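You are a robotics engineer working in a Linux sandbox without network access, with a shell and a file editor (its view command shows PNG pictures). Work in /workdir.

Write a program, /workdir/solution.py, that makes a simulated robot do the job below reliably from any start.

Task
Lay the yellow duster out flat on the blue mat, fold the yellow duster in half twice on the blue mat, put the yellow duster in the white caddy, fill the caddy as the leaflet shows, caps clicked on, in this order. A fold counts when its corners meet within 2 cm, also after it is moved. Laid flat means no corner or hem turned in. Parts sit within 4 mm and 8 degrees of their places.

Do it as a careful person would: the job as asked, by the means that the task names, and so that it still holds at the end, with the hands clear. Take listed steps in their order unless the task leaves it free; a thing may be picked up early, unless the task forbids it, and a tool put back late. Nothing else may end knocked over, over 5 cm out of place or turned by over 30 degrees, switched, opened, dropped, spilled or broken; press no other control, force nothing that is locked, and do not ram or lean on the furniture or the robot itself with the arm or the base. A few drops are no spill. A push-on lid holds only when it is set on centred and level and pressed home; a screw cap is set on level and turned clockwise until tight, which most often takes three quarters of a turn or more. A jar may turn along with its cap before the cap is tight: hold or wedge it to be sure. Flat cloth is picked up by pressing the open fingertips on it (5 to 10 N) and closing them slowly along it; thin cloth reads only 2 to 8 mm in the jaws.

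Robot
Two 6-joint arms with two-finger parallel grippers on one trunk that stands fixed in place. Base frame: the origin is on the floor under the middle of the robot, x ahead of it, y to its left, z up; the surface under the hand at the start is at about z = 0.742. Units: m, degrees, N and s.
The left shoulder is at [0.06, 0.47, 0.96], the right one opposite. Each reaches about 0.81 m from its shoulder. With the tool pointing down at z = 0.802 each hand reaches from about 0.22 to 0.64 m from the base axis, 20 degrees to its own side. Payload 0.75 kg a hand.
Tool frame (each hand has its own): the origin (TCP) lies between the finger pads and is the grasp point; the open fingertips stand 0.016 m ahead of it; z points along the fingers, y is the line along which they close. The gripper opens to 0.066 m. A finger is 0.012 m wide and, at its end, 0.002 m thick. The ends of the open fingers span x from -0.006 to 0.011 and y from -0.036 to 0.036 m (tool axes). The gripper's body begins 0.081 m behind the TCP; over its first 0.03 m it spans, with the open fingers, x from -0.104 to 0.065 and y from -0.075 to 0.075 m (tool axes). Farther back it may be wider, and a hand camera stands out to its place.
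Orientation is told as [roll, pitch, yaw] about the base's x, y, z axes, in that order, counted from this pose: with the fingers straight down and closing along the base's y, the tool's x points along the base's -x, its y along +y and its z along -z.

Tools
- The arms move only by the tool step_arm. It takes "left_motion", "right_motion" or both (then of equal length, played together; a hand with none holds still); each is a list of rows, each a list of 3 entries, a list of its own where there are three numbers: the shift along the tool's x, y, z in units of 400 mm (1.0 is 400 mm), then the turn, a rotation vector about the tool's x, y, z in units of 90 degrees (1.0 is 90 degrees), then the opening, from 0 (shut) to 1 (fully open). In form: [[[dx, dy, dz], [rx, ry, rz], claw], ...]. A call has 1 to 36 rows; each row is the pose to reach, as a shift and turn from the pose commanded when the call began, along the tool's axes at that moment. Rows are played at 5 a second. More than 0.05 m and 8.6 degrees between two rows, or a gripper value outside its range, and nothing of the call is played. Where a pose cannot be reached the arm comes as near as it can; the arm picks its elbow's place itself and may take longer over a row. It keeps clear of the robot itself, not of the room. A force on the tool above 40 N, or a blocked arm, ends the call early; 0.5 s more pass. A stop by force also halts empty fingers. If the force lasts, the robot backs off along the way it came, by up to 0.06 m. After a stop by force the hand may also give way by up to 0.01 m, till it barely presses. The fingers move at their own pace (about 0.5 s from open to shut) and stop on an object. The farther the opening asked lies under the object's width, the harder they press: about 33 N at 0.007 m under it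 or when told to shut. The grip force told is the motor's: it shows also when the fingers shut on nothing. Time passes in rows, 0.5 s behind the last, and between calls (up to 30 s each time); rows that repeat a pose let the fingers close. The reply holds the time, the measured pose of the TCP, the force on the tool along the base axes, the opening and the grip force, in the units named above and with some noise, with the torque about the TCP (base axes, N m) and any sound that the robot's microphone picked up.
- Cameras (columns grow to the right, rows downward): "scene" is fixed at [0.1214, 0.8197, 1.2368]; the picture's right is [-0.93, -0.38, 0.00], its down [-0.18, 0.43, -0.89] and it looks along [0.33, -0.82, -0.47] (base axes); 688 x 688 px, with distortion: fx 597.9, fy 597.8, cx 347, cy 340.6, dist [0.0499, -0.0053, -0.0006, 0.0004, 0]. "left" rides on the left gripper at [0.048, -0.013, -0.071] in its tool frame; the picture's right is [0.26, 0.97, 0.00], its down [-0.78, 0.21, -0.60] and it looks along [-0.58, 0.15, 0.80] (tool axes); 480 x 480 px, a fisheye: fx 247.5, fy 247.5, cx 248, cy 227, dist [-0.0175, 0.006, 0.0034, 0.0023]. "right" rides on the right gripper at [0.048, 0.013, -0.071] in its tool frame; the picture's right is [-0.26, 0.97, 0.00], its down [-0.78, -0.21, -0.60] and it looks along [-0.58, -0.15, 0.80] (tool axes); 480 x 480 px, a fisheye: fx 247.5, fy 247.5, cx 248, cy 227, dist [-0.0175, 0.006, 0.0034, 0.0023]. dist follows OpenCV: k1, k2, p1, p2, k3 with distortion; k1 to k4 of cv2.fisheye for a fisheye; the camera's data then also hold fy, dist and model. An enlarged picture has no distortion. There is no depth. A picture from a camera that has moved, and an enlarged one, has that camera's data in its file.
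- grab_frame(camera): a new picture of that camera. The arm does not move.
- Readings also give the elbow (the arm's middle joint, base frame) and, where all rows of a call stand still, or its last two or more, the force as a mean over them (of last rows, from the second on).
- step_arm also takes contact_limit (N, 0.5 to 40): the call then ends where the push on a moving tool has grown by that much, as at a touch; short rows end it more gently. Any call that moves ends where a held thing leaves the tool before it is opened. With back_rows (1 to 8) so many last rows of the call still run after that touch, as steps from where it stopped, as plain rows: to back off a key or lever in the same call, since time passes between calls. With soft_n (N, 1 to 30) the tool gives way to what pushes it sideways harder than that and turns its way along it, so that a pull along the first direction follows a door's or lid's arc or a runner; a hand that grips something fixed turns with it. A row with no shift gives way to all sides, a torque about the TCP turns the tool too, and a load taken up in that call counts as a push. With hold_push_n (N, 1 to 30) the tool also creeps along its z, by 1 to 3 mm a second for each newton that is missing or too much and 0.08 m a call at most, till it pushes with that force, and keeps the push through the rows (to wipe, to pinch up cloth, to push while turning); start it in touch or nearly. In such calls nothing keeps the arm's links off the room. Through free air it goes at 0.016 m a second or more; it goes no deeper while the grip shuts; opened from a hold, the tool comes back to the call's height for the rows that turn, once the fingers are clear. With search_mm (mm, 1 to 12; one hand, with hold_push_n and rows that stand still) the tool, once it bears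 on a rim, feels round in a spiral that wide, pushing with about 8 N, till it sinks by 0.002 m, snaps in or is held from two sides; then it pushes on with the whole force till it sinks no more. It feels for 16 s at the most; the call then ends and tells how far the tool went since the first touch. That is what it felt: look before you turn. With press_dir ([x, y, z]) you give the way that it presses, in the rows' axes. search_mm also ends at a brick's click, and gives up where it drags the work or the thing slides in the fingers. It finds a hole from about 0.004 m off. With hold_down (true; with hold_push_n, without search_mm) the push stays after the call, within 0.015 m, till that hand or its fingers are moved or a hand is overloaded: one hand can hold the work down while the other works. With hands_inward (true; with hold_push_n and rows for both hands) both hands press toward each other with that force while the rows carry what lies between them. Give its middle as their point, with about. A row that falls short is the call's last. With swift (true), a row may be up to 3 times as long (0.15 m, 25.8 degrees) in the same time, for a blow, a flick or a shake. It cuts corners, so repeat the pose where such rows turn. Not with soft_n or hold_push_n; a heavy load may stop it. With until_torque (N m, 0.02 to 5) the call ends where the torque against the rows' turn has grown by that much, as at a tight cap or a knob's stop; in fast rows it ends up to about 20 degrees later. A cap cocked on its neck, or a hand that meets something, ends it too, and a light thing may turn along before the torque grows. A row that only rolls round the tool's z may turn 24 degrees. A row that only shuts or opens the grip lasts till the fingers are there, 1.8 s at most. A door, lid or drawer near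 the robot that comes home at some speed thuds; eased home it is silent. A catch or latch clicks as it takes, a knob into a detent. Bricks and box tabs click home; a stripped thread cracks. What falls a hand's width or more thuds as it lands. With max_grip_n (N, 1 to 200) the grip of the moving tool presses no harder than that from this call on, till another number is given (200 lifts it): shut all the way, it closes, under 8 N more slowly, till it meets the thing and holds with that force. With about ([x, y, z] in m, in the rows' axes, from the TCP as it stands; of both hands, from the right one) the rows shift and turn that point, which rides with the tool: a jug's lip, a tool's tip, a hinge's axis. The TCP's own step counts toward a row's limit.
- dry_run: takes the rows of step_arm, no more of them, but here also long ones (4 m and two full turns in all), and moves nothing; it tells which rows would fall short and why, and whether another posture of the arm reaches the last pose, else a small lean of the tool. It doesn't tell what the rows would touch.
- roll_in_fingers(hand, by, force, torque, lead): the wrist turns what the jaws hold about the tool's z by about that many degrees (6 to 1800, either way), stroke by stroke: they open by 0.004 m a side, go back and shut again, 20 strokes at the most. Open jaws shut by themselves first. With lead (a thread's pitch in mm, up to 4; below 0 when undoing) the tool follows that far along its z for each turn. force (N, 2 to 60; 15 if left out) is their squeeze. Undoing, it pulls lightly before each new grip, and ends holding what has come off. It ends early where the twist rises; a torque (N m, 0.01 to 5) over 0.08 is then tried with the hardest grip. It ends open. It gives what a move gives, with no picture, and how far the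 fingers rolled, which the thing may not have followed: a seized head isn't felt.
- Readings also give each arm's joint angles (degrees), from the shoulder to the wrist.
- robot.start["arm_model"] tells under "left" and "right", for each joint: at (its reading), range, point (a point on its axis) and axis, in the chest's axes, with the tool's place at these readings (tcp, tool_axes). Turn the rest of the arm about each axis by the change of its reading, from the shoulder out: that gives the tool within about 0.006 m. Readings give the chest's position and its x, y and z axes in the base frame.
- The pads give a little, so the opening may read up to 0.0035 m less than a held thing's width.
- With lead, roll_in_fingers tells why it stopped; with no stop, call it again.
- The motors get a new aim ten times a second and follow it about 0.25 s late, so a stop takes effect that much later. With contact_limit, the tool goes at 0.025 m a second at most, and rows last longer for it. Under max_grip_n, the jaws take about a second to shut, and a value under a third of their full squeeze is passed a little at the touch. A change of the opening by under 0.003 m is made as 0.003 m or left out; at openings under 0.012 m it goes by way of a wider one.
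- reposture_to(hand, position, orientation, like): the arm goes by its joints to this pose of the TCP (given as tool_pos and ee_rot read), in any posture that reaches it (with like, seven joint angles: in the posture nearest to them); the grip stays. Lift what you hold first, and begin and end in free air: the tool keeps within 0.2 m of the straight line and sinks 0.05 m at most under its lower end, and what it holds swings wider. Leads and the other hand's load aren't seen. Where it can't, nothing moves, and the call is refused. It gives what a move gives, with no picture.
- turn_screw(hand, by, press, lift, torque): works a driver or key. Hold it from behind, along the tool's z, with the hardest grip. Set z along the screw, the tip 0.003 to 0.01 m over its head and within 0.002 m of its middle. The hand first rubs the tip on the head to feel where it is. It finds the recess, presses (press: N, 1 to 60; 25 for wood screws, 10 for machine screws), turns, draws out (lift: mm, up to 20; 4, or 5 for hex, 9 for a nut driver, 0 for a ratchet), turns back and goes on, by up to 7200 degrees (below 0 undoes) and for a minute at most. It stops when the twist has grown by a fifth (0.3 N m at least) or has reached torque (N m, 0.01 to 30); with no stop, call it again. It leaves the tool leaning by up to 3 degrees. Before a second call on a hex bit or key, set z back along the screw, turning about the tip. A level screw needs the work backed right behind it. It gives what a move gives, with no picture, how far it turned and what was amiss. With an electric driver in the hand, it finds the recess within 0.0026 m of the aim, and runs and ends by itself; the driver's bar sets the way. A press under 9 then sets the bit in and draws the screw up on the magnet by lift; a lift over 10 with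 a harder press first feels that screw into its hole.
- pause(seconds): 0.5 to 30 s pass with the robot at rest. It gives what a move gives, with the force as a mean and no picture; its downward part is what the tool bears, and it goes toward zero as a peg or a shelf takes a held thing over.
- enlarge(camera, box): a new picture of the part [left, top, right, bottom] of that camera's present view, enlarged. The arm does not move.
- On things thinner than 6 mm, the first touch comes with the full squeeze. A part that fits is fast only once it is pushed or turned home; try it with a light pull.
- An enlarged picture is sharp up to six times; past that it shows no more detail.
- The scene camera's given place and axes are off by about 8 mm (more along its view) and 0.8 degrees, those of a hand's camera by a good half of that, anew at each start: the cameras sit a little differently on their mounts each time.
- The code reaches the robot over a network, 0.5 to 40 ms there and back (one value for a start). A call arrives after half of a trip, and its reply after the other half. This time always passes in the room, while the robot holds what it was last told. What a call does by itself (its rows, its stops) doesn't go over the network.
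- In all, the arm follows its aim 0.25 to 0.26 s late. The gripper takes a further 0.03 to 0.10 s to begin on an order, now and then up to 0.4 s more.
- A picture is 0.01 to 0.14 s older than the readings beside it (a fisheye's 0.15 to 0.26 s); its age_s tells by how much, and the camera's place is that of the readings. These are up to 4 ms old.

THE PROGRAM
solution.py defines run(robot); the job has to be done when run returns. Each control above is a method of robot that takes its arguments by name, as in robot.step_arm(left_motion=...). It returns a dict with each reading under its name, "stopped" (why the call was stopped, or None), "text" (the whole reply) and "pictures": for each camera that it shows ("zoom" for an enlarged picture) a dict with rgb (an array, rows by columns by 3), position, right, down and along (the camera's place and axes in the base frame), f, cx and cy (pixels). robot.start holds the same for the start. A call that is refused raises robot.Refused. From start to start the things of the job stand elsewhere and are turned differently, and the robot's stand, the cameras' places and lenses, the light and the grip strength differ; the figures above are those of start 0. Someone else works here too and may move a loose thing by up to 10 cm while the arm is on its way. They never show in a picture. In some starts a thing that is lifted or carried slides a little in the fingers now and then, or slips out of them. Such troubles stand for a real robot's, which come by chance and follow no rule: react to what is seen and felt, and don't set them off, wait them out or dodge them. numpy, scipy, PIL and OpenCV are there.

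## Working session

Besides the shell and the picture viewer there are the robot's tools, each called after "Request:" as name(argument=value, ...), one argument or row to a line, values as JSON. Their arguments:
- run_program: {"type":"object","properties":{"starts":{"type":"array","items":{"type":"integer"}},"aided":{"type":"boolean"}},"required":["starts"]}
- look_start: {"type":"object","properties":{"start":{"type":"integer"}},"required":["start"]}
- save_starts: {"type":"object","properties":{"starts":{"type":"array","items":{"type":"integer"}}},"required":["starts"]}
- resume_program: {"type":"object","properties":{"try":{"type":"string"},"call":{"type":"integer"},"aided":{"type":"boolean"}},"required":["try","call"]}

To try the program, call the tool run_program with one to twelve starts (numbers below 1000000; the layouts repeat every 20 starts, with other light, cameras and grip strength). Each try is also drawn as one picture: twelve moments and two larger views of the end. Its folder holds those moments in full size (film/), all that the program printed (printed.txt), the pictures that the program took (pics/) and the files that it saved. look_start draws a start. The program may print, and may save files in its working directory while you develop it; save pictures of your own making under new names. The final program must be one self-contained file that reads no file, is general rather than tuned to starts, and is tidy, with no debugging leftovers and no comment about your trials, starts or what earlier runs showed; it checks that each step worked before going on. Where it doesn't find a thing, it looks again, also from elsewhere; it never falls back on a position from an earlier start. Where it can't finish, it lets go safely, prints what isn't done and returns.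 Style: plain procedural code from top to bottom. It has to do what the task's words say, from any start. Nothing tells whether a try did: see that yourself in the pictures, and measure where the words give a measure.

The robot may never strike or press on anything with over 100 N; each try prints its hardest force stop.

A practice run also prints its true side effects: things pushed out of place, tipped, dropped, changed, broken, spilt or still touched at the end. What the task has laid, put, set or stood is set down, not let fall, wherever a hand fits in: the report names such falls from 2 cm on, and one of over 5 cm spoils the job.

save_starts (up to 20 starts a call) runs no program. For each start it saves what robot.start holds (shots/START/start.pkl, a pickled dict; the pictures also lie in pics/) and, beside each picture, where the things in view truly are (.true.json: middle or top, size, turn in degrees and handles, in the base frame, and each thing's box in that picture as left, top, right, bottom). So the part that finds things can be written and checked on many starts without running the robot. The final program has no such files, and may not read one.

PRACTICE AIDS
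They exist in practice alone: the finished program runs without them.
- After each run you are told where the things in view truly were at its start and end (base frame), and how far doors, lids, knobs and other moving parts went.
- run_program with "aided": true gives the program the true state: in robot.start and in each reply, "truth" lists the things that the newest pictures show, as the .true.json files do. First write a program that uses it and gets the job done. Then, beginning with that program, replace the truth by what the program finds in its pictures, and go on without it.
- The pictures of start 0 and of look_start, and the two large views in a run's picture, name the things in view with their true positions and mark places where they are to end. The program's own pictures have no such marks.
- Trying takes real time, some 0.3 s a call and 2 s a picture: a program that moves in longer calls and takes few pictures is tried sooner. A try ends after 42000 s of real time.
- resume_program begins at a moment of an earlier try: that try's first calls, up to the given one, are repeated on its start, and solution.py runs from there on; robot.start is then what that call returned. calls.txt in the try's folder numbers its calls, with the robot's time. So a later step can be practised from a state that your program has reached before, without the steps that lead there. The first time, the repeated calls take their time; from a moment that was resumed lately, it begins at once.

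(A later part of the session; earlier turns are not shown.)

```bash
cd /workdir && cat src/g_clothsee.py src/i_unfold.py
```

```text
# ---------------------------------------------------------------- seeing the duster

SIDE_LENGTH = 0.313
CELL = 0.0015
PLAN = np.stack([*np.meshgrid(np.arange(0.15, 0.87, CELL), np.arange(-0.6, 0.68, CELL), indexing="ij")], -1)


def cloth_mask(view):
    h, s, v = hsv(view)
    sure = tidy((h > 40) & (h < 62) & (s > 0.5) & (v > 25), 2)
    return tidy((h > 38) & (h < 90) & (s > 0.25) & grow(sure, 8))


def bare_mask(view):
    """Where the mat, the table or the caddy is seen."""
    h, s, v = hsv(view)
    return ((h > 150) & (h < 250) & (s > 0.15) & (v > 50) & ((h > 196) | (s < 0.4))) | ((s < 0.3) & (v > 100))


def footprint(views, heights):
    """The cells of the plan over which, at one of the heights, some camera sees the duster and none sees past it."""
    masks = [(cloth_mask(view), bare_mask(view)) for view in views]
    found = np.zeros(PLAN.shape[:2], bool)
    for z in heights:
        points = np.dstack([PLAN, np.full(PLAN.shape[:2], MAT_Z + z)])
        seen, past = np.zeros_like(found), np.zeros_like(found)
        for view, (cloth, bare) in zip(views, masks):
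            pixels = project(view, points)
            seen |= sample(cloth.astype(np.float32), pixels) > 0.5
            past |= sample((bare & ~cloth).astype(np.float32), pixels) > 0.5
        found |= seen & ~past
    labels, count = ndimage.label(tidy(found, 2))
    sizes = np.bincount(labels.ravel())[1:]
    return ndimage.binary_fill_holes(labels == 1 + sizes.argmax()) if count and sizes.max() * CELL ** 2 > 0.004 else None


def outline_of(cells, spacing=0.002):
    """Evenly spaced points round a footprint, anticlockwise."""
    contour = max(cv2.findContours(cells.astype(np.uint8), cv2.RETR_EXTERNAL, cv2.CHAIN_APPROX_NONE)[0], key=len)[:, 0]
    points = ndimage.gaussian_filter1d(PLAN[contour[:, 1], contour[:, 0]], 1.0, axis=0, mode="wrap")
    if cv2.contourArea(points.astype(np.float32), True) < 0:
        points = points[::-1]
    points = np.vstack([points, points[:1]])
    along = np.r_[0, np.cumsum(norm(np.diff(points, axis=0)))]
    marks = np.arange(0, along[-1], spacing)
    return np.c_[np.interp(marks, along, points[:, 0]), np.interp(marks, along, points[:, 1])]


def cross(a, b):
    return a[..., 0] * b[..., 1] - a[..., 1] * b[..., 0]


def inner_angles(outline, span):
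    ahead, behind = np.roll(outline, -span, 0) - outline, np.roll(outline, span, 0) - outline
    return np.degrees(np.arctan2(cross(ahead, behind), (ahead * behind).sum(1))) % 360


def outline_tips(outline):
    """The outline's convex vertices: place, inward direction, angle and index."""
    angles = inner_angles(outline, 10)
    found = []
    for i in np.flatnonzero((angles < 150) & (angles == ndimage.minimum_filter1d(angles, 21, mode="wrap"))):
        ahead = np.roll(outline, -i, 0)
        behind = np.roll(ahead[::-1], 1, 0)
        a, b = unit(ahead[13] - ahead[3]), unit(behind[13] - behind[3])
        found.append(dict(at=outline[i], inward=unit(unit(ahead[18] - ahead[0]) + unit(behind[18] - behind[0])), index=i,
                          angle=np.degrees(np.arctan2(cross(a, b), a @ b))))
    return found


def bulge(outline, a, b):
    """How far the outline strays from the straight line between two of its points, the shorter way round."""
    i, j = sorted(norm(outline - point).argmin() for point in (a, b))
    between = outline[i:j + 1] if j - i < len(outline) / 2 else np.vstack([outline[j:], outline[:i + 1]])
    return np.abs(cross(between - a, unit(b - a))).max()


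def edge_at(cloth, near, inward):
    """The point of the outline on the line through a point, on the side that inward points away from."""
    off = cloth["outline"] - near
    return near + inward * (off[np.abs(cross(off, inward)) < 0.012] @ inward).min()


def survey_pose(hand, centre, height=1.13):
    heading = bearing(hand, centre)
    out = min(0.46, norm(centre[:2] - S["shoulder"][hand][:2]) - 0.13)
    return at_height(S["shoulder"][hand][:2] + out * direction(heading), height), facing(heading, 8), JAW


def box_round(centre, half, top=MAT_Z):
    return np.array([[centre[0] + a * half, centre[1] + b * half, z] for a in (-1, 0, 1) for b in (-1, 0, 1) for z in (MAT_Z, top)])


def quad_of(outline):
    """The four corners of a roughly rectangular outline, anticlockwise, and those of the least rectangle round it."""
    box = cv2.boxPoints(cv2.minAreaRect((outline * 1000).astype(np.float32))).astype(float) / 1000
    box = box if cross(box[1] - box[0], box[2] - box[1]) > 0 else box[::-1]
    outward = unit(box - np.roll(box, 1, 0)) + unit(box - np.roll(box, -1, 0))
    return np.array([sharpened(outline, i) for i in (outline @ outward.T).argmax(0)]), box


def sharpened(outline, index):
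    """Where the two sides of a rounded vertex meet."""
    ahead = np.roll(outline, -index, 0)
    behind = np.roll(ahead[::-1], 1, 0)
    (p, a), (q, b) = [(side[5:12].mean(0), unit(side[14:22].mean(0) - side[5:12].mean(0))) for side in (ahead, behind)]
    shift = p + a * cross(q - p, b) / (cross(a, b) + 1e-9) - outline[index]
    return outline[index] + shift * min(1, 0.008 / norm(shift))


def describe_cloth(views, heights=(0.002, 0.012, 0.024)):
    cells = footprint(views, heights)
    if cells is None:
        return None
    outline = outline_of(cells)
    corners, box = quad_of(outline)
    return dict(views=views, outline=outline, tips=outline_tips(outline), centre=PLAN[cells].mean(0),
                share=cells.sum() * (CELL / SIDE_LENGTH) ** 2, corners=corners, box=box)


def survey(centre, half=0.25):
    """Look down on the duster from two places: with both hands, or with one where it lies to a side."""
    if abs(centre[1]) < 0.21:
        travel({hand: survey_pose(hand, centre) for hand in HANDS}, hold=1)
        return describe_cloth([look(hand, box_round(centre, half)) for hand in HANDS])
    hand, views = "left" if centre[1] > 0 else "right", []
    for shift in ([0.06, 0.05], [0.0, -0.12]):
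        R = facing(bearing(hand, centre), 8)
        p = pulled_in(hand, at_height(centre + np.multiply(shift, [1, SIDE[hand]]), 1.02), R)
        travel({hand: (p, R, JAW), OTHER[hand]: rest_pose(OTHER[hand])}, hold=1)
        views.append(look(hand, box_round(centre, 0.7 * half)))
    return describe_cloth(views)


def find_cloth(near, half=0.25):
    """Look for the duster about a place, and then all over the table."""
    for spot in [near] + list(S["mat"][:2] + np.array([[0, 0], [-0.1, 0.34], [-0.05, -0.34], [0.15, 0.3]])):
        cloth = survey(spot, half)
        if cloth is not None and np.abs(cloth["outline"] - spot).max() > 0.96 * half:
            cloth = survey(cloth["centre"], 0.28)
        if cloth is not None:
            return cloth
        half = 0.3
    raise GiveUp("the duster was not found")


def cloth_light(view):
    """The logarithm of the duster's brightness, far less beside it; and where fingers are in the way."""
    if "light" not in view:
        light = np.log(view["rgb"][..., :2].astype(np.float32).mean(2) + 5)
        view["light"] = np.dstack([np.where(cloth_mask(view), light, light - 0.6), grow(finger_mask(view), 14)]).astype(np.float32)
    return view["light"]


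def top_edge(view, at, outward):
    """The first edge that is met on the way out through a point, as a point and a direction, or None.

    The edge of a layer that lies on another shows as a thin dark line."""
    along = np.array([-outward[1], outward[0], 0])
    out, across, slopes = np.arange(-0.045, 0.045, 0.0005), np.arange(-0.011, 0.0111, 0.001), np.arange(-0.3, 0.31, 0.05)
    outward, drops = at_height(outward, 0), []
    for slope in slopes:
        points = at + (out[:, None] + slope * across)[..., None] * outward + across[:, None] * along
        light, hidden = cv2.split(sample(cloth_light(view), project(view, points), 1))
        light = ndimage.gaussian_filter1d(ndimage.uniform_filter1d(light, 5, axis=1), 1.0, axis=0)
        lines = ndimage.grey_closing(light, size=(13, 1)) - light
        steps = np.roll(light, 3, 0) - np.roll(light, -1, 0) - 0.15
        drops.append(np.median(np.maximum(lines, steps) * (ndimage.maximum_filter(hidden, 7) < 0.5), axis=1))
    drop = np.max(drops, axis=0)[:-1]
    drop[:6] = 0
    if drop.max() < V.get('line', 0.03):
        return None
    first = np.argmax(drop > V.get('line', 0.03))
    slope = slopes[np.array(drops)[:, first + 1:first + 5].sum(1).argmax()]
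    return (at + (out[first] + 0.001) * outward)[:2], unit(along + slope * outward)[:2]


def top_corner(view, near, sides):
    """The corner of the uppermost layer, looked for about a point; sides are the two outward directions there."""
    corner = near[:2] - 0.02 * (sides[0] + sides[1])
    edges = [(corner, sides[1]), (corner, sides[0])]
    for i in (0, 1, 0, 1):
        edges[i] = top_edge(view, at_height(corner - 0.014 * sides[1 - i], near[2]), sides[i])
        if edges[i] is None:
            return None
        (p, a), (q, b) = edges
        corner = p + a * cross(q - p, b) / cross(a, b)
    return corner


def outer_corners(view, near, sides):
    """The corners of the duster's outline about a point that point out between two directions."""
    steps = np.arange(-0.06, 0.04, 0.0005)
    plan = near[:2] + steps[:, None, None] * sides[0] + steps[:, None] * sides[1]
    pixels = project(view, np.dstack([plan, np.full(plan.shape[:2], near[2])]))
    seen, hidden = sample(cloth_mask(view).astype(np.float32), pixels) > 0.5, sample(cloth_light(view), pixels, 1)[..., 1] > 0.5
    contours = cv2.findContours(seen.astype(np.uint8), cv2.RETR_EXTERNAL, cv2.CHAIN_APPROX_NONE)[0]
    if not contours:
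        return []
    cells = max(contours, key=len)[:, 0]
    reach = ndimage.gaussian_filter1d(cells.sum(1).astype(float), 1, mode="wrap")
    peaks = signal.find_peaks(np.roll(reach, -reach.argmin()), prominence=4)[0] + reach.argmin()
    return [plan[row, column] for column, row in cells[peaks % len(cells)] if min(row, column) > 10 and not hidden[row, column]]


def on_mat(points, margin=0.0):
    return (np.abs((points - S["mat"][:2]) @ turn_z(S["mat"][2])[:2, :2]) < MAT_HALF - margin).all()


def ground_at(xy):
    """The height of what a thing lies or stands on there."""
    if "caddy" in S and np.abs((xy[:2] - S["caddy"][:2]) @ turn_z(S["caddy"][2])[:2, :2]).max() < TRAY_HALF:
        return FLOOR_Z
    return MAT_Z if on_mat(xy[:2]) else TABLE_Z


# ---------------------------------------------------------------- laying the duster out


def by_nearness(corners):
    """The near and the far corners of a quadrangle, each by the hand on its side."""
    turns = [np.roll(corners, -i, 0) for i in range(4)]
    near_left, near_right, far_right, far_left = max(turns, key=lambda c: unit(c[2] + c[3] - c[0] - c[1])[0])
    return {"left": near_left, "right": near_right}, {"left": far_left, "right": far_right}


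def is_corner(cloth, point):
    return any(norm(tip["at"] - point) < 0.011 and 60 < tip["angle"] < 112 for tip in cloth["tips"])


def is_hem(cloth, a, b, shortest, straight=0.022):
    return is_corner(cloth, a) and is_corner(cloth, b) and shortest < norm(a - b) < SIDE_LENGTH + 0.02 and bulge(cloth["outline"], a, b) < straight


def is_flat(cloth):
    corners = cloth["corners"]
    return cloth["share"] > 0.965 and all(is_hem(cloth, a, b, 0.299, 0.013) for a, b in zip(corners, np.roll(corners, 1, 0)))


def is_nearly_flat(cloth):
    corners = cloth["corners"]
    return cloth["share"] > 0.9 and all(norm(a - b) > 0.27 and bulge(cloth["outline"], a, b) < 0.026 for a, b in zip(corners, np.roll(corners, 1, 0)))


def fetch(cloth, toward, attempt):
    """Take the duster by one corner, if it can be the farthest toward a direction, and drag it out on the mat."""
    inset, opening = ((0.022, 0.04), (0.032, 0.05), (0.045, 0.04))[attempt % 3]
    tips = sorted(cloth["tips"], key=lambda tip: 0.0006 * max(0, tip["angle"] - 110) - tip["at"] @ toward)
    for tip in tips + [dict(at=cloth["centre"], inward=-toward)]:
        hands = sorted(HANDS, key=lambda hand: SIDE[hand] * (-0.08 - tip["at"][1]))
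        for hand in hands if (tip["at"] + inset * tip["inward"])[0] > S["mat"][0] - MAT_HALF[0] + 0.01 else []:
            for _, goal in corner_options(hand, tip["at"], tip["inward"], inset, opening, 0.3)[:1]:
                snap(cloth, {hand: goal}, 'fetch')  #DBG
                return pinch({hand: goal}) and drag_out(hand)
    return False


def promise(cloth, a, b, kite):
    """How well the duster should open when it hangs from two tips. What hung lowest last time lies nearest, and is a true corner."""
    length = norm(a["at"] - b["at"])
    sharp = np.prod([np.interp(tip["angle"], [100, 140], [1, 0.5]) for tip in (a, b)])
    if kite:
        return np.exp((length - 0.4) / 0.05) * sharp
    lowest = min(a["at"][0], b["at"][0]) - cloth["outline"][:, 0].min()
    return (sharp * np.exp(-((length - 0.295) / 0.07) ** 2) * np.interp(lowest, [0.01, 0.1], [1, 0.6])
            * np.interp(bulge(cloth["outline"], a["at"], b["at"]), [0.01, 0.06], [1, 0.4]))


def best_pair(cloth, kite, attempt):
    """Poses with which to take the duster by the two tips that promise most, or None.

    Where two corners may lie on each other, the pinch is set back so that it takes the upper one alone."""
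    pairs = [(promise(cloth, left, right, kite), left, right) for left in cloth["tips"] for right in cloth["tips"]
             if norm(left["at"] - right["at"]) > 0.15 and abs(wrap(angle_of(left["at"] - right["at"]) - 90)) < 100]
    best = None
    for worth, left, right in sorted(pairs, key=lambda pair: -pair[0]):
        if best is not None and worth < best[0]:
            break
        skew, options = wrap(angle_of(left["at"] - right["at"]) - 90), {}
        for hand, tip in zip(HANDS, (left, right)):
            doubled = not kite and cloth["share"] < 0.7 and tip["angle"] > 72
            inset, opening = (((0.038, 0.036), (0.055, 0.04), (0.022, 0.036)) if doubled else ((0.025, 0.044), (0.035, 0.05), (0.02, 0.044)))[attempt % 3]
            options[hand] = corner_options(hand, tip["at"], tip["inward"], inset, opening, 0.3, skew - SIDE[hand] * 35)
        found = pair_poses(options)
        if found and (best is None or worth * (1 - 0.03 * found[0]) > best[0]):
            best = worth * (1 - 0.03 * found[0]), found[1]


def spread_away(goals):
    """Lift the duster by two points and lay it down away from the robot; aslant if it hangs by its diagonal."""
    centre = work_centre()
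    near = np.array([max(0.27, centre[0] - 0.21), centre[1]])
    if not pinch(goals):
        return False
    hang_up(near, 0.33, 90, 0.02)
    if not still_held():
        return False
    span = stretch(0.39)
    if span < 0.325:
        lay_down(near, centre + [0.15, 0], 0.33, 90, span)
    else:
        carry(line_ways([(near + [0.01, 0.04], 0.27, 62, span)]))
        lay_down(near + [0.01, 0.04], np.array([centre[0] + 0.07, S["mat"][1] - 0.005]), 0.27, 62, span)
    let_go(HANDS)
    return True


def near_corner_poses(corners, inset, opening, gives=None):
    near, far = by_nearness(corners)
    inward = {h: unit(unit(far[h] - near[h]) + unit(near[OTHER[h]] - near[h])) for h in HANDS}
    found = pair_poses({h: corner_options(h, near[h] + (gives[h] if gives else 0), inward[h], inset, opening, 3) for h in HANDS})
    return found and found[1]


def square_at(centre, turn=0.0):
    return centre + SIDE_LENGTH / 2 * np.array([[-1, -1], [1, -1], [1, 1], [-1, 1]]) @ turn_z(turn)[:2, :2].T


def spread_toward(cloth, attempt):
    """Lift the duster by its near corners, lay it down toward the robot and spread the corners out again."""
    inset, opening, give = 0.018 + 0.004 * (attempt % 2), V['open'] + 0.006 * (attempt % 2), 0.003
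    centre, near = work_centre(), by_nearness(cloth["corners"])[0]
    goals = near_corner_poses(cloth["corners"], inset, opening)
    ends = near_corner_poses(square_at(centre), inset, opening, {h: np.array([0, -SIDE[h] * give]) for h in HANDS})
    snap(cloth, goals, 'toward')  #DBG
    if not goals or not ends or not pinch(goals, {h: (give + 0.002) * unit(near[OTHER[h]] - near[h]) for h in HANDS}):
        return False
    far = np.array([min(centre[0] + 0.21, 0.69), centre[1]])
    span = SIDE_LENGTH - inset * 2 ** 0.5 - 2 * give
    hang_up(far, 0.32, 90, held_span() - span)
    if not still_held():
        return False
    lay_down(far, centre + [inset / 2 ** 0.5 - SIDE_LENGTH / 2 + 0.008, 0], 0.32, 90, span)
    unpinch(ends, {h: np.array([-0.004, SIDE[h] * (give + 0.005)]) for h in HANDS})
    return True


def iron(points, inward, pulls):
    """Skim out over two points of the hem, to knock flat what stands up there, and on the way pull them out."""
    options, runs = {}, {}
    for hand in HANDS:
        for runs[hand] in np.outer([-0.026, -0.014, 0.0], inward[hand]):
            options[hand] = corner_options(hand, points[hand], inward[hand], 0.028, STROKING, 0, None, [0.03 * inward[hand], pulls[hand] + runs[hand]])
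            if options[hand]:
                break
    found = pair_poses({hand: options[hand] for hand in HANDS if options[hand]})
    dbg('iron', found and list(found[1]), *[(pulls[h] * 1000).round().tolist() for h in HANDS])  #DBG
    if found:
        goals = {h: raised(goal, 0.002) for h, goal in found[1].items()}
        approach({h: slid(goal, 0.03 * inward[h]) for h, goal in goals.items()})
        move({h: [raised(slid(goal, 0.025 * inward[h]), V['skim']), raised(goal, V['skim'])] for h, goal in goals.items()}, step=0.012)
        stroke(goals, pulls)
        move({h: [goal, slid(goal, runs[h]), raised(slid(goal, runs[h]), 0.04)] for h, goal in lifted_off(goals, V['skim']).items()}, step=0.012)


def smooth(cloth):
    """Stroke the corners, and the sides if they are drawn in, out to where they lie when the duster is flat."""
    corners, centre = cloth["corners"], cloth["corners"].mean(0)
    ideal = square_at(centre, np.degrees(np.angle(((corners - centre) @ [1, 1j] * 1j ** -np.arange(4)).sum())) + 135)
    (near, far), (ideal_near, ideal_far) = by_nearness(corners), by_nearness(ideal)
    across = {h: unit(ideal_near[OTHER[h]] - ideal_near[h]) for h in HANDS}
    waist = {h: edge_at(cloth, centre, across[h]) for h in HANDS}
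    lack = SIDE_LENGTH - norm(waist["left"] - waist["right"])
    if lack > 0.012:
        iron(waist, across, {h: -(lack / 2 + 0.003) * across[h] for h in HANDS})
    for row, ideal_row in ((near, ideal_near), (far, ideal_far)):
        inward = {h: unit(centre - row[h]) for h in HANDS}
        iron(row, inward, {h: at_most(ideal_row[h] - row[h] - V['taut'] * inward[h], 0.03) for h in HANDS})


def lay_flat(cloth, toward):
    """Open the duster out, beginning with its corner that lies toward a direction. Returns what is seen of it when it is flat."""
    last, best, idle, spreads, smoothings = None, 0.0, 0 if cloth["share"] > 0.45 else 9, 0, 0
    for step in range(V['steps']):
        near, whole = by_nearness(cloth["corners"])[0], on_mat(cloth["corners"])
        best, idle = (cloth["share"], 0) if last and cloth["share"] > best + 0.08 else (best, idle + (last != "smoothed"))
        dbg('STEP', step, last, round(cloth['share'], 3), (norm(cloth['corners'] - np.roll(cloth['corners'], 1, 0)) * 1000).round().tolist(), [int(is_corner(cloth, c)) for c in cloth['corners']], tgaps()); tcloth('step')  #DBG
        if last == "smoothed" and whole and is_flat(cloth):
            return cloth
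        if smoothings < (2 if cloth["share"] < 0.95 else 3) and whole and is_nearly_flat(cloth):
            snap(cloth, {}, 'smooth')  #DBG
            smooth(cloth)
            last, smoothings = "smoothed", smoothings + 1
        elif idle > 5 or not on_mat(cloth["centre"], 0.06):
            last, best, smoothings = "kite" if fetch(cloth, toward, step) else None, 0.0, 0
            toward = direction(180 + 40 * (step % 3 - 1)) if last else toward
        elif last != "missed" and (cloth["share"] > 0.88 and norm(near["left"] - near["right"]) > 0.28
                                   or cloth["share"] > 0.72 and is_hem(cloth, near["left"], near["right"], 0.285 if last == "laid" else 0.295)):
            last, spreads, smoothings = "spread" if spread_toward(cloth, spreads) else "missed", spreads + 1, 0
        else:
            goals = best_pair(cloth, last == "kite", idle)
            snap(cloth, goals, 'pair')  #DBG
            last, idle, smoothings = ("laid", idle, 0) if goals and spread_away(goals) else (last, idle + 1, 0)
        cloth = find_cloth(work_centre() if last else cloth["centre"])
    raise GiveUp("the duster does not lie flat")
```

```bash
cd /workdir && cat dev/e15.py dev/devtools.py dev/stat15.py
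```

```text
def sizes(cloth):
    near, far = by_nearness(cloth['box']); return [round(norm(near['left'] - far['left']) * 1000), round(norm(near['left'] - near['right']) * 1000), round(cloth['share'], 3)]

def one_round(cloth, toward, r):
    cloth = lay_flat(cloth, toward); checkpoint('flat%d' % r); tcloth('FLAT')
    C = true_corners(); o = np.argsort(C[:, 0])
    T = sorted(o[:2], key=lambda i: -C[i, 1]); B = sorted(o[2:], key=lambda i: -C[i, 1])
    dbg('ORDER', [int(i) for i in (T[1], B[1], B[0], T[0])])
    ok = first_fold(cloth); cloth = find_cloth(work_centre()); tcloth('FOLD1'); dbg('SIZE1', ok, sizes(cloth)); snap(cloth, (), 'fold1')
    if not ok or cloth['share'] > 0.64 or sizes(cloth)[0] > 215 or sizes(cloth)[1] > 350: return cloth, direction(180)
    below = even_out({h: loose_corner(cloth, h) for h in HANDS}, 2, np.array([0, -V['bias']]))
    cloth = find_cloth(work_centre()); tcloth('ALIGNED'); dbg('SIZEA', below is not None, sizes(cloth)); checkpoint('al%d' % r)
    if below is None: snap(cloth, (), 'uneven'); return cloth, direction(180)
    ok = second_fold(cloth, (below['left'][0] + below['right'][0]) / 2); cloth = find_cloth(work_centre()); tcloth('FOLD2'); dbg('SIZE2', ok, sizes(cloth)); checkpoint('f2%d' % r)
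    snap(cloth, (), 'fold2')
    if not ok or cloth['share'] > 0.35 or max(sizes(cloth)) > 195: return cloth, direction(135)
    below = even_out({'left': loose_corner(cloth, 'left')}, 4, 0)
    cloth = find_cloth(cloth['centre']); tcloth('EVEN2'); dbg('SIZEE', below is not None, sizes(cloth)); checkpoint('ev%d' % r)
    for attempt in range(2):
        ok = put_away(cloth, V['depth'] + 0.008 * attempt)
        cloth = find_cloth(S['caddy'][:2] if ok else cloth['centre'], 0.2)
        if ok: break
    tcloth('TRAY'); dbg('SIZET', ok, sizes(cloth), ((cloth['box'].mean(0) - S['caddy'][:2]) * 1000).round()); snap(cloth, (), 'tray'); checkpoint('tray%d' % r)
    if ok and max(sizes(cloth)) < 195:
        below = even_out({'right': loose_corner(cloth, 'left')}, 4, 0); tcloth('END'); dbg('EVENT', below is not None)
    return cloth, direction(135)

def body(robot):
    k = start_no() // 20 % 12
    V.update(steps=16, open=0.032, skim=0.004, taut=0.004, s_in=0.022, peek=1, bare=0.014, slack2=-0.003)
    begin(robot); views = calibrate(); heap = describe_cloth(views); true_parts()
    cloth, toward = find_cloth(heap['centre']), unit([1, -0.35])
    for r in range(9):
        j = k + r
        V.update(s_force=[3.5, 5.5][j % 2], bias=[0, 0.006][j // 2 % 2], n_in=[0.009, 0.012][j // 3 % 2], pat=j % 3 > 0, depth=[0.03, 0.04][(j + j // 4) % 2])
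        V['bare'] = V['n_in'] + 0.005
        dbg('ROUND', r, {n: V[n] for n in ('s_force', 'bias', 'n_in', 'pat', 'depth')})
        cloth, toward = one_round(cloth, toward, r)
        if S['reply']['t'] > 520: break

# ================= development only =================
import os, pickle, time, json, traceback
np.set_printoptions(precision=4, suppress=True, linewidth=170)
DEV = dict(log=[], t0=time.time(), n=0)
def dbg(*a):
    with open('dbg.txt', 'a') as f:
        print('[%d %.0fs]' % (DEV['n'], S['reply']['t'] if 'reply' in S else 0), *a, file=f)
def start_no():
    return int(os.getcwd().split('start')[-1].split('_')[0])
class Spy:
    def __init__(s, robot): s.r = robot; s.start = robot.start; s.Refused = robot.Refused
    def __getattr__(s, name):
        def call(**kw):
            r = getattr(s.r, name)(**kw)
            DEV['n'] += 1
            if r.get('truth'): DEV['truth'] = {**DEV.get('truth', {}), **{t['name'] + ('2' if t['name'] == 'white caddy' and 'centre' in t else ''): t for t in r['truth']}}
            e = {k: v for k, v in r.items() if k not in ('pictures',)}
            e.update(n=DEV['n'], wall=time.time() - DEV['t0'], call=name, kw=kw, aim=dict(S.get('aim', {})), command=dict(S.get('command', {})))
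            DEV['log'].append(e)
            if r.get('stopped'): dbg('STOP', r['stopped'])
            for k in r:
                if 'sound' in k or 'heard' in k: dbg('SOUND', k, r[k])
            return r
        return call
def truth(name): return DEV['truth'][name]
_look = look
def look(camera, around=None):
    v = _look(camera, around)
    v['n'] = DEV['n']
    DEV['log'][-1]['view'] = {k: x for k, x in v.items() if k != 'rgb'}
    DEV['log'][-1]['view']['_live'] = v if 'mat' not in S else None
    return v
def state(): return {k: v for k, v in S.items() if k not in ('robot', 'tables')}
def checkpoint(name):
    pickle.dump((DEV['n'], state()), open('ck_%s.pkl' % name, 'wb')); dbg('CHECKPOINT', name, DEV['n'])
def restore(robot, path):
    n, st = pickle.load(open(path, 'rb')); S.clear(); S.update(st); S['robot'] = robot; DEV['n'] = n; S.setdefault('adrift', set()); S['tables'] = {}
def dev_run(robot, body):
    spy = Spy(robot)
    DEV['truth'] = {t['name'] + ('2' if t['name'] == 'white caddy' and 'centre' in t else ''): t for t in robot.start.get('truth') or []}
    try: body(spy)
    except Exception:
        dbg(traceback.format_exc()); print(traceback.format_exc().strip().split("\n")[-1])
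    finally:
        for e in DEV['log']:
            if 'view' in e:
                live = e['view'].pop('_live')
                if live is not None: e['view'].update(p=live['p'], R=live['R'])
        dbg('wall', round(time.time() - DEV['t0']))
        pickle.dump((DEV['log'], state()), open('log.pkl', 'wb'))
def to_mine(p):
    t = truth('blue mat')['top']; p = np.array(p, float)
    return (p - [t[0], t[1], 0]) @ turn_z(S['mat'][2]).T + [S['mat'][0], S['mat'][1], 0]
def true_corners(): return to_mine(truth('yellow duster')['own_corners'])
def tcloth(tag=''):
    if 'yellow duster' in DEV.get('truth', {}): dbg('T', tag, *tgaps(), ((true_corners() - [0, 0, MAT_Z]) * 1000).round().astype(int).tolist())
def load_run(name):
    import glob
    d = glob.glob('/workdir/runs/' + name)[0]
    log, st = pickle.load(open(d + '/log.pkl', 'rb')); S.clear(); S.update(st); S.setdefault('adrift', set()); S['tables'] = {}
    files = [f for f in sorted(glob.glob(d + '/pics/*.png'), key=lambda f: int(os.path.basename(f).split('_')[0])) if not os.path.basename(f).startswith('000')]
    es = [e for e in log if 'view' in e]
    files = files[len(files) - len(es):] if len(files) > len(es) else files
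    for e, f in zip(es, files): e['view']['file'] = f; e['view']['truth'] = e.get('truth')
    return log, [e['view'] for e in es]
def img(v):
    if 'rgb' not in v: v['rgb'] = cv2.imread(v['file'])[..., ::-1].copy()
    return v
def grid(ims, cols, out='/workdir/v/a.png'):
    h = max(i.shape[0] for i in ims); w = max(i.shape[1] for i in ims)
    ims = [np.pad(i, ((0, h - i.shape[0]), (0, w - i.shape[1]), (0, 0))) for i in ims]
    while len(ims) % cols: ims.append(ims[0] * 0)
    cv2.imwrite(out, np.vstack([np.hstack(ims[i:i + cols]) for i in range(0, len(ims), cols)])[..., ::-1])
def true_parts():
    for n, t in [('bottle', 'screen mist bottle'), ('tube', 'swab tube'), ('brush', 'lens brush'), ('blower', 'air blower'), ('bottle cap', 'bottle cap'), ('tube cap', 'tube cap')]:
        if t in DEV['truth']: S['parts'][n] = (at_height(to_mine(truth(t)['centre']), 0.74), UP)
    m = truth('blue mat')['top']; S['caddy'] = np.r_[to_mine([m[0] - .047, m[1] - .335, 0])[:2], S['mat'][2]]
def plan_image(cloth, marks=(), half=0.25, n=330, centre=None):
    c = cloth['centre'] if centre is None else centre
    xs = c[0] + np.linspace(half, -half, n); ys = c[1] + np.linspace(half, -half, n)
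    P = np.stack([*np.meshgrid(xs, ys, indexing='ij'), np.full((n, n), MAT_Z)], -1)
    ims = [sample(v['rgb'], project(v, P)) for v in cloth['views'][:2]]
    im = np.ascontiguousarray(np.where((ims[0].max(2) < 0.6 * ims[-1].max(2))[..., None], ims[-1], ims[0]))
    px = lambda p: (int(round((c[1] + half - p[1]) / (2 * half) * (n - 1))), int(round((c[0] + half - p[0]) / (2 * half) * (n - 1))))
    for p in cloth['outline'][::3]: cv2.circle(im, px(p), 0, (255, 0, 0), -1)
    for i, t in enumerate(cloth['tips']): cv2.putText(im, str(i), px(t['at'] - 0.015 * t['inward'] + [-.005, .005]), 0, 0.4, (255, 255, 255), 1)
    for p in cloth.get('true', []): cv2.circle(im, px(p), 4, (255, 0, 255) if p[2] > 0.752 else (0, 0, 0), 1)
    for p in marks: cv2.drawMarker(im, px(p), (0, 255, 0), cv2.MARKER_CROSS, 9, 2)
    return im
def tgaps():
    if 'yellow duster' not in DEV.get('truth', {}): return ''
    C = true_corners(); return truth('yellow duster')['lies_open'], np.round([norm(C[i] - C[j]) * 1000 for i, j in ((0, 1), (1, 2), (2, 3), (3, 0), (0, 2), (1, 3))]).astype(int).tolist()
def snap(cloth, marks=(), tag=''):
    marks = [g[0] + g[1] @ TIP for g in marks.values()] if isinstance(marks, dict) else marks or ()
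    if 'yellow duster' in DEV.get('truth', {}) and DEV['log'][-1].get('truth') is not None:
        cloth['true'] = true_corners(); cloth['open'] = truth('yellow duster')['lies_open']
    im = plan_image(cloth, marks)
    cv2.putText(im, '%d n%d %s open %s' % (start_no(), DEV['n'], tag, cloth.get('open')), (3, 12), 0, 0.42, (255, 255, 255), 1)
    cv2.imwrite('snap_%04d.png' % DEV['n'], im[..., ::-1])
    pickle.dump({**{k: x for k, x in cloth.items() if k not in ('views', 'cells')}, 'tag': tag, 'marks': marks,
                 'views': [v['n'] for v in cloth['views']]}, open('cloth_%04d.pkl' % DEV['n'], 'wb'))

TN = {'bottle': 'screen mist bottle', 'tube': 'swab tube', 'brush': 'lens brush', 'blower': 'air blower', 'bottle cap': 'bottle cap', 'tube cap': 'tube cap'}
def off_truth(name, place):
    t = DEV.get('truth', {}).get(TN[name])
    if not t or 'blue mat' not in DEV['truth']: return ''
    return 'err %s tilt %.1f/%s' % (((middle_of(name, place) - to_mine(t['centre'])) * 1000).round(1).tolist(), np.degrees(np.arccos(min(1, place[1][2]))), t.get('tilt'))
def load_truth(log):
    DEV['truth'] = {}
    for l in log:
        for t in l.get('truth') or []: DEV['truth'].setdefault(t['name'] + ('2' if t['name'] == 'white caddy' and 'centre' in t else ''), t)
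def true_off(name):
    T = DEV.get('truth', {}); t = T.get(TN[name])
    if not t: return ''
    if name in CAP_ON:
        b = CAP_ON[name][0]; ref = np.array(T[TN[b]]['centre']) + [0, 0, CAP_ON[name][1] - PARTS[b][1] / 2 + PARTS[name][1] / 2]
    else:
        if 'white caddy' not in T: return ''
        ref = np.array(T['white caddy']['top']) + [WELL_ROW, WELLS[name][0], PARTS[name][1] / 2]
    return ((np.array(t['centre']) - ref) * 1000).round(1).tolist(), t.get('tilt')
def peek(hand, tag, half=0.04, scene=True):
    dbg('P', tag, 'w', width(hand), 'f', S['reply'][hand + '_grip_force'], 'F', S['reply'][hand + '_force'], 'miss', (miss(hand) * 1000).round(1).tolist()); tcloth(tag)
    if V.get('peek'):
        p, R = pose(hand); tip = p + R @ TIP
        box = np.array([tip + half * np.array([a, b, c]) for a in (-1, 1) for b in (-1, 1) for c in (-0.5, 0.5)])
        cam = hand if half < 0.06 else 'scene'
        im = cv2.resize(look(cam, box)['rgb'], (400, 400), interpolation=cv2.INTER_AREA)
        cv2.putText(im, '%d %s' % (DEV['n'], tag), (3, 16), 0, 0.55, (255, 255, 255), 1); cv2.imwrite('peek_%04d.png' % DEV['n'], im[..., ::-1])
def variant():
    f='/workdir/dev/queue.txt'; lines=open(f).read().strip().split('\n')
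    open(f,'w').write('\n'.join(lines[1:] or lines)); dbg('VARIANT',lines[0]); return eval(lines[0])
def saved_cloth(path): return pickle.load(open('/workdir/runs/'+path,'rb'))
import sys,glob,re,numpy as np
# per round: plies (bottom..top: T1,B1,B2,T2) relative to B1, and max pair distance, at each stage
pat=sys.argv[1]; stages=sys.argv[2].split(',')
for d in sorted(glob.glob('/workdir/runs/'+pat)):
    order=None; line=''
    for l in open(d+'/dbg.txt'):
        t=re.match(r'\[(\d+) (\d+)s\] (.*)',l)
        if not t: continue
        n,s,r=t.groups()
        if r.startswith('ROUND'):
            if line: print(line)
            v=eval(r[r.index('{'):]); line='%s r%s %s '%(d.split('start')[-1],r.split()[1],','.join('%g'%(x*1000 if x<.2 else x) if not isinstance(x,str) else x for x in v.values()))
        if r.startswith('ORDER'): order=eval(r[6:])
        m=re.match(r'T (\w+) ([\d.]+) (\[[^\]]*\]) (\[\[.*\]\])',r)
        if m and m[1] in stages:
            C=np.array(eval(m[4]))
            if m[1]=='FLAT': line+='| F@%s %s %d z%d '%(s,m[2],min(eval(m[3])[:4]),C[:,2].max()); continue
            C=C[order]; f=lambda v:'%d,%d'%(v[0],v[1])
            if m[1] in('FOLD1','ALIGNED'): line+='| %s %s %s '%(m[1][0],f(C[0]-C[1]),f(C[3]-C[2]))
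            else: line+='| %s %s %s %s z%d =%d '%(m[1][0]+m[1][-1],f(C[0]-C[1]),f(C[2]-C[1]),f(C[3]-C[1]),np.ptp(C[:,2]),max(np.linalg.norm(a-b) for a in C for b in C))
    print(line)
```

```bash
cd /workdir && python3 dev/stat15.py '041_*' FLAT,FOLD1,ALIGNED,FOLD2,EVEN2,TRAY; cat dev/stat15b.py; python3 dev/stat15b.py '041_*' | cut -c1-220
```

```text
4560 r0 3.5,0,9,0,30 | F@159 0.99 307 z10 | F -2,-3 -2,-1 | A -19,-1 -20,0 | F2 33,0 20,12 43,16 z14 =47 | E2 51,14 3,3 5,5 z10 =52 | TY 43,-6 4,-7 6,-7 z12 =43 
4560 r1 5.5,0,9,1,40 | F@703 0.98 289 z15 | F 20,14 26,13 | A 5,2 1,2 | F2 -6,-33 7,4 12,8 z13 =46 | E2 9,-18 5,0 8,4 z8 =23 | TY 6,-21 2,0 -3,-26 z25 =29 
4581 r0 5.5,0,9,1,40 | F@267 0.99 310 z13 | F 29,1 32,-2 | A 1,-1 1,-3 | F2 0,-4 -16,6 -8,10 z10 =18 | E2 -1,-5 -21,5 -20,8 z3 =23 | TY -2,-5 -17,-3 -20,-9 z5 =22 
4581 r1 3.5,6,9,1,30 | F@738 0.97 306 z6 | F 53,-4 31,-4 | A 5,-3 -1,-5 | F2 10,-9 -8,2 0,10 z5 =22 | E2 11,-9 -13,-2 -9,4 z1 =25 | TY 10,-7 -16,-3 -14,-4 z2 =26 
4602 r0 3.5,6,9,1,30 | F@178 1.0 312 z9 | F -1,1 2,0 | A -23,3 -17,0 | F2 21,0 -10,20 21,24 z19 =36 | E2 43,1 -5,8 9,15 z9 =48 | TY 27,2 3,10 19,7 z15 =27 
4602 r1 5.5,6,12,0,40 | F@560 0.95 293 z1 | F 45,15 57,19 | A 3,-5 -3,2 | F2 25,-32 11,-4 19,7 z7 =40 | E2 25,-32 1,0 3,4 z5 =42 | TY 32,1 4,2 0,-13 z8 =35 
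4623 r0 5.5,6,12,0,40 | F@223 1.0 315 z8 | F 25,3 30,0 | A 4,-3 2,-8 | F2 33,-10 -25,2 10,10 z2 =59 | E2 33,-10 -38,-1 -6,6 z2 =71 | TY 24,-16 -37,-1 -7,-8 z3 =62 
4623 r1 3.5,0,12,1,40 
4644 r0 3.5,0,12,1,40 | F@180 0.97 310 z12 | F 25,4 30,2 | A -1,1 5,0 | F2 3,-12 10,3 18,5 z6 =23 | E2 7,-10 0,1 2,1 z7 =14 | TY 4,-9 1,-1 4,-8 z9 =12 
4644 r1 5.5,0,12,1,30 | F@546 1.0 309 z11 | F 27,15 60,19 | A 27,9 14,-2 
4665 r0 5.5,0,12,1,30 | F@169 0.99 310 z4 | F 28,-2 28,-2 | A -4,0 0,-3 | F2 2,-4 -11,11 -10,8 z8 =19 | E2 0,-3 -12,13 -13,13 z5 =21 | TY 0,-1 -15,0 -17,-6 z6 =18 
4665 r1 3.5,6,9,0,40 | F@556 1.0 313 z6 | F 31,2 26,1 | A 3,-1 3,-5 | F2 6,-2 -12,10 -4,9 z11 =21 | E2 6,-2 -13,10 -12,10 z6 =22 | TY 6,-2 -9,0 -16,-18 z8 =28 
4686 r0 3.5,6,9,0,40 | F@260 0.97 309 z11 | F 24,-2 26,2 | A 4,-6 7,-5 | F2 3,-1 -7,11 3,13 z6 =16 | E2 4,-1 -8,10 -3,10 z6 =17 | TY 1,-1 -5,2 -5,-16 z11 =18 
4686 r1 5.5,6,9,1,30 | F@584 0.97 305 z11 | F 20,-6 25,-2 | A 2,1 -2,-9 | F2 61,-23 -51,-24 -33,-34 z6 =112 | E2 62,-23 -50,-24 -25,-16 z5 =112 | TY 40,-11 -46,-5 -23,-16 z20 =86 
4708 r0 5.5,6,9,1,30 | F@167 1.0 313 z5 | F 32,0 43,-1 | A 3,-4 2,-8 | F2 2,-6 1,4 25,12 z5 =29 | E2 8,-2 -20,-6 -19,-5 z3 =28 | TY 7,-5 -17,-4 -9,-3 z4 =24 
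4708 r1 3.5,0,9,1,30 | F@584 0.98 314 z1 | F 27,-2 27,1 | A 7,1 4,0 | F2 24,5 -9,4 26,15 z3 =36 | E2 26,6 -37,-16 -27,-14 z2 =66 | TY 23,-3 -34,-3 -22,-26 z5 =57 
4729 r0 3.5,0,9,1,30 | F@484 0.98 310 z8 | F 29,1 25,7 | A 1,3 3,-3 | F2 5,-10 6,0 9,3 z15 =20 | E2 6,-8 2,2 -1,0 z11 =15 | TY 9,-4 5,-6 -3,-16 z17 =20 
4752 r0 5.5,0,12,0,40 | F@177 1.0 316 z5 | F 31,3 30,2 | A 3,-2 -3,-5 | F2 20,0 -2,0 21,14 z4 =27 | E2 26,5 -9,-3 -6,0 z3 =35 | TY 26,0 -6,-1 -4,-19 z6 =36 
4752 r1 3.5,6,12,1,30 | F@543 0.96 308 z11 | F 30,2 30,-2 | A 2,-4 -3,-11 | F2 26,15 -5,13 -6,-1 z13 =38 | E2 26,16 -4,19 -7,13 z11 =34 | TY 23,15 -6,15 -6,2 z18 =36 
4774 r0 3.5,6,12,1,30 | F@256 0.97 307 z12 | F 29,-2 30,-3 | A 1,-5 -1,-9 | F2 8,-3 11,9 24,13 z12 =27 | E2 11,-1 -2,2 5,3 z12 =15 | TY 10,-3 0,1 10,0 z15 =15 
4774 r1 5.5,6,12,1,40 | F@698 0.98 311 z1 | F 26,8 44,10 | A 23,5 4,-9 
4797 r0 5.5,6,12,1,40 | F@177 0.99 315 z2 | F 45,-7 23,-8 | A 2,-3 1,-7 | F2 5,-8 -6,5 5,6 z5 =17 | E2 5,-8 -7,5 -6,3 z5 =18 | TY 4,-5 -5,0 -3,-15 z7 =16 
4797 r1 3.5,0,9,0,40 | F@537 0.97 309 z10 | F 49,-5 24,-6 | A 7,1 1,-4 | F2 25,4 12,15 17,18 z5 =25 | E2 25,4 1,3 3,2 z8 =25 | TY 27,1 3,3 -1,-24 z10 =38 
import sys,glob,os,re
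sys.path.insert(0,'/workdir/dev')
from sol import *
for d in sorted(glob.glob('/workdir/runs/'+sys.argv[1])):
    log,views=load_run(os.path.basename(d)); load_truth(log)
    hems={v['n']:to_mine([t for t in v['truth'] if t['name']=='yellow duster'][0]['own_corners'])*1000 for v in views if v.get('tag')=='hem'}
    on=False
    for l in open(d+'/dbg.txt'):
        t=re.match(r'\[(\d+) (\d+)s\] (.*)',l)
        if not t: continue
        n,s,r=t.groups(); n=int(n)
        if r.startswith('ORDER'): order=eval(r[6:])
        if r.startswith('SIZEA True'): on=True; line=d[-4:]+' '
        if not on: continue
        if r.startswith('hem'):
            C=hems[n][order]; line+='[b%s %d,%d] '%(r.split()[-1],(C[0]-C[1])[0],(C[3]-C[2])[0])
        if r.startswith('nip'): line+='nip(%s) '%' '.join('%s%.1f'%(x[0],float(x[1])*1000) for x in re.findall(r"\('(\w)', \d+, -?\d+, ([\d.]+)",r))
        m=re.match(r'T (\w+) ([\d.]+) (\[[^\]]*\]) (\[\[.*\]\])',r)
        if m and m[1] in('lifted','hang','down','FOLD2'):
            C=np.array(eval(m[4]))[order]; k=2 if m[1]=='hang' else 1; f=lambda v:'%d,%d'%(v[0],v[k])
            line+='| %s %s %s %s '%(m[1][0],f(C[0]-C[1]),'' if m[1]=='lifted' else f(C[2]-C[1]),f(C[3]-C[2]))
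            if m[1]=='FOLD2': print(line); on=False
4560 [b1 -19,-19] [b13 -18,-25] [b15 -18,-25] nip(l1.8 r11.0) | l -2,2  0,4 | h 21,-2 12,6 17,6 | d 33,0 20,12 24,5 | F 33,0 20,12 23,4 
4560 [b7 5,1] [b16 5,-1] nip(l2.8 r8.7) | l 8,10  4,3 | h -6,30 15,1 0,0 | d -6,-33 7,4 5,4 | F -6,-33 7,4 5,4 
4581 [b7 1,1] [b16 0,0] nip(l7.4 r3.2) | l 8,-1  8,1 | h 4,1 -15,7 3,7 | d 0,-5 -15,6 11,5 | F 0,-4 -16,6 8,4 
4581 [b7 5,0] [b15 3,-1] nip(l7.4 r2.2) | l 16,-3  2,-3 | h 14,1 -5,7 2,2 | d 11,-9 -8,2 8,8 | F 10,-9 -8,2 8,8 
4602 [b0 -22,-16] [b15 -27,-10] nip(l7.8 r2.0) | l -11,10  -1,-5 | h 12,9 -18,7 32,6 | d 21,1 -10,21 32,4 | F 21,0 -10,20 31,4 
4602 [b3 2,-2] [b11 4,-1] [b15 3,-1] nip(l8.2 r3.9) | l 8,2  4,2 | h 13,6 10,5 4,3 | d 23,-32 10,-4 8,10 | F 25,-32 11,-4 8,11 
4623 [b6 3,1] [b26 2,0] nip(l2.3 r10.3) | l 16,4  6,-4 | h 33,0 -16,1 26,-2 | d 33,-9 -25,2 35,8 | F 33,-10 -25,2 35,8 
4644 [b7 -1,4] [b13 0,3] [b14 0,3] nip(l3.9 r8.3) | l 7,1  11,0 | h 2,5 17,5 5,2 | d 4,-12 10,3 9,3 | F 3,-12 10,3 8,2 
4665 [b6 -3,0] [b13 -2,0] [b14 -2,0] nip(l8.8 r4.9) | l 4,-1  5,0 | h 3,-1 -8,-3 -1,10 | d 1,-3 -12,11 2,-3 | F 2,-4 -11,11 1,-3 
4665 [b6 2,2] [b16 4,1] nip(l7.8 r3.9) | l 9,3  6,-1 | h 7,0 -8,-1 6,9 | d 6,-2 -13,10 8,0 | F 6,-2 -12,10 8,-1 
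4686 [b17 4,7] nip(l2.2 r9.0) | l 11,-8  15,2 | h 0,1 12,3 11,-1 | d 3,-1 -6,11 8,1 | F 3,-1 -7,11 10,2 
4686 [b11 1,-1] [b14 1,-1] [b15 1,-1] nip(l0.0 r8.8) nip(l2.2) | l 13,6  13,-12 | h 37,5 -41,25 14,18 | d 61,-24 -50,-24 18,-10 | F 61,-23 -51,-24 18,-10 
4708 [b6 3,2] [b14 4,3] nip(l2.5 r7.6) | l 10,-5  10,-4 | h 0,3 -10,2 18,1 | d 2,-6 1,5 24,7 | F 2,-6 1,4 24,8 
4708 [b13 6,3] [b16 6,4] nip(l2.2 r9.7) | l 10,1  19,-2 | h 20,-1 -6,2 31,-2 | d 24,5 -9,5 35,10 | F 24,5 -9,4 35,11 
4729 [b13 1,2] [b16 2,2] nip(l3.0 r1.9) | l 8,1  5,2 | h 3,5 4,8 -1,-1 | d 5,-10 6,0 3,3 | F 5,-10 6,0 3,3 
4752 [b2 3,-2] [b17 3,0] [b17 3,0] nip(l8.9 r2.3) | l 13,1  7,-3 | h 15,-1 1,8 13,0 | d 20,1 -2,0 23,15 | F 20,0 -2,0 23,14 
4752 [b6 2,-2] [b16 2,-1] [b18 2,-1] nip(l8.7 r2.4) | l 11,1  7,-10 | h 12,-6 -11,5 0,18 | d 26,16 -5,13 -1,-12 | F 26,15 -5,13 -1,-14 
4774 [b5 0,-1] [b20 2,3] nip(l2.4 r8.1) | l 7,1  15,-6 | h -2,6 28,4 14,3 | d 8,-3 11,9 13,4 | F 8,-3 11,9 13,4 
4797 [b8 1,0] [b12 3,1] [b14 4,3] nip(l4.0 r8.2) | l 9,1  12,0 | h 4,6 -2,3 11,5 | d 5,-8 -6,5 11,1 | F 5,-8 -6,5 11,1 
4797 [b13 7,0] [b18 8,0] nip(l2.3 r2.0) | l 27,-8  8,4 | h 18,1 14,-3 -1,7 | d 25,4 12,15 5,3 | F 25,4 12,15 5,3 
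```

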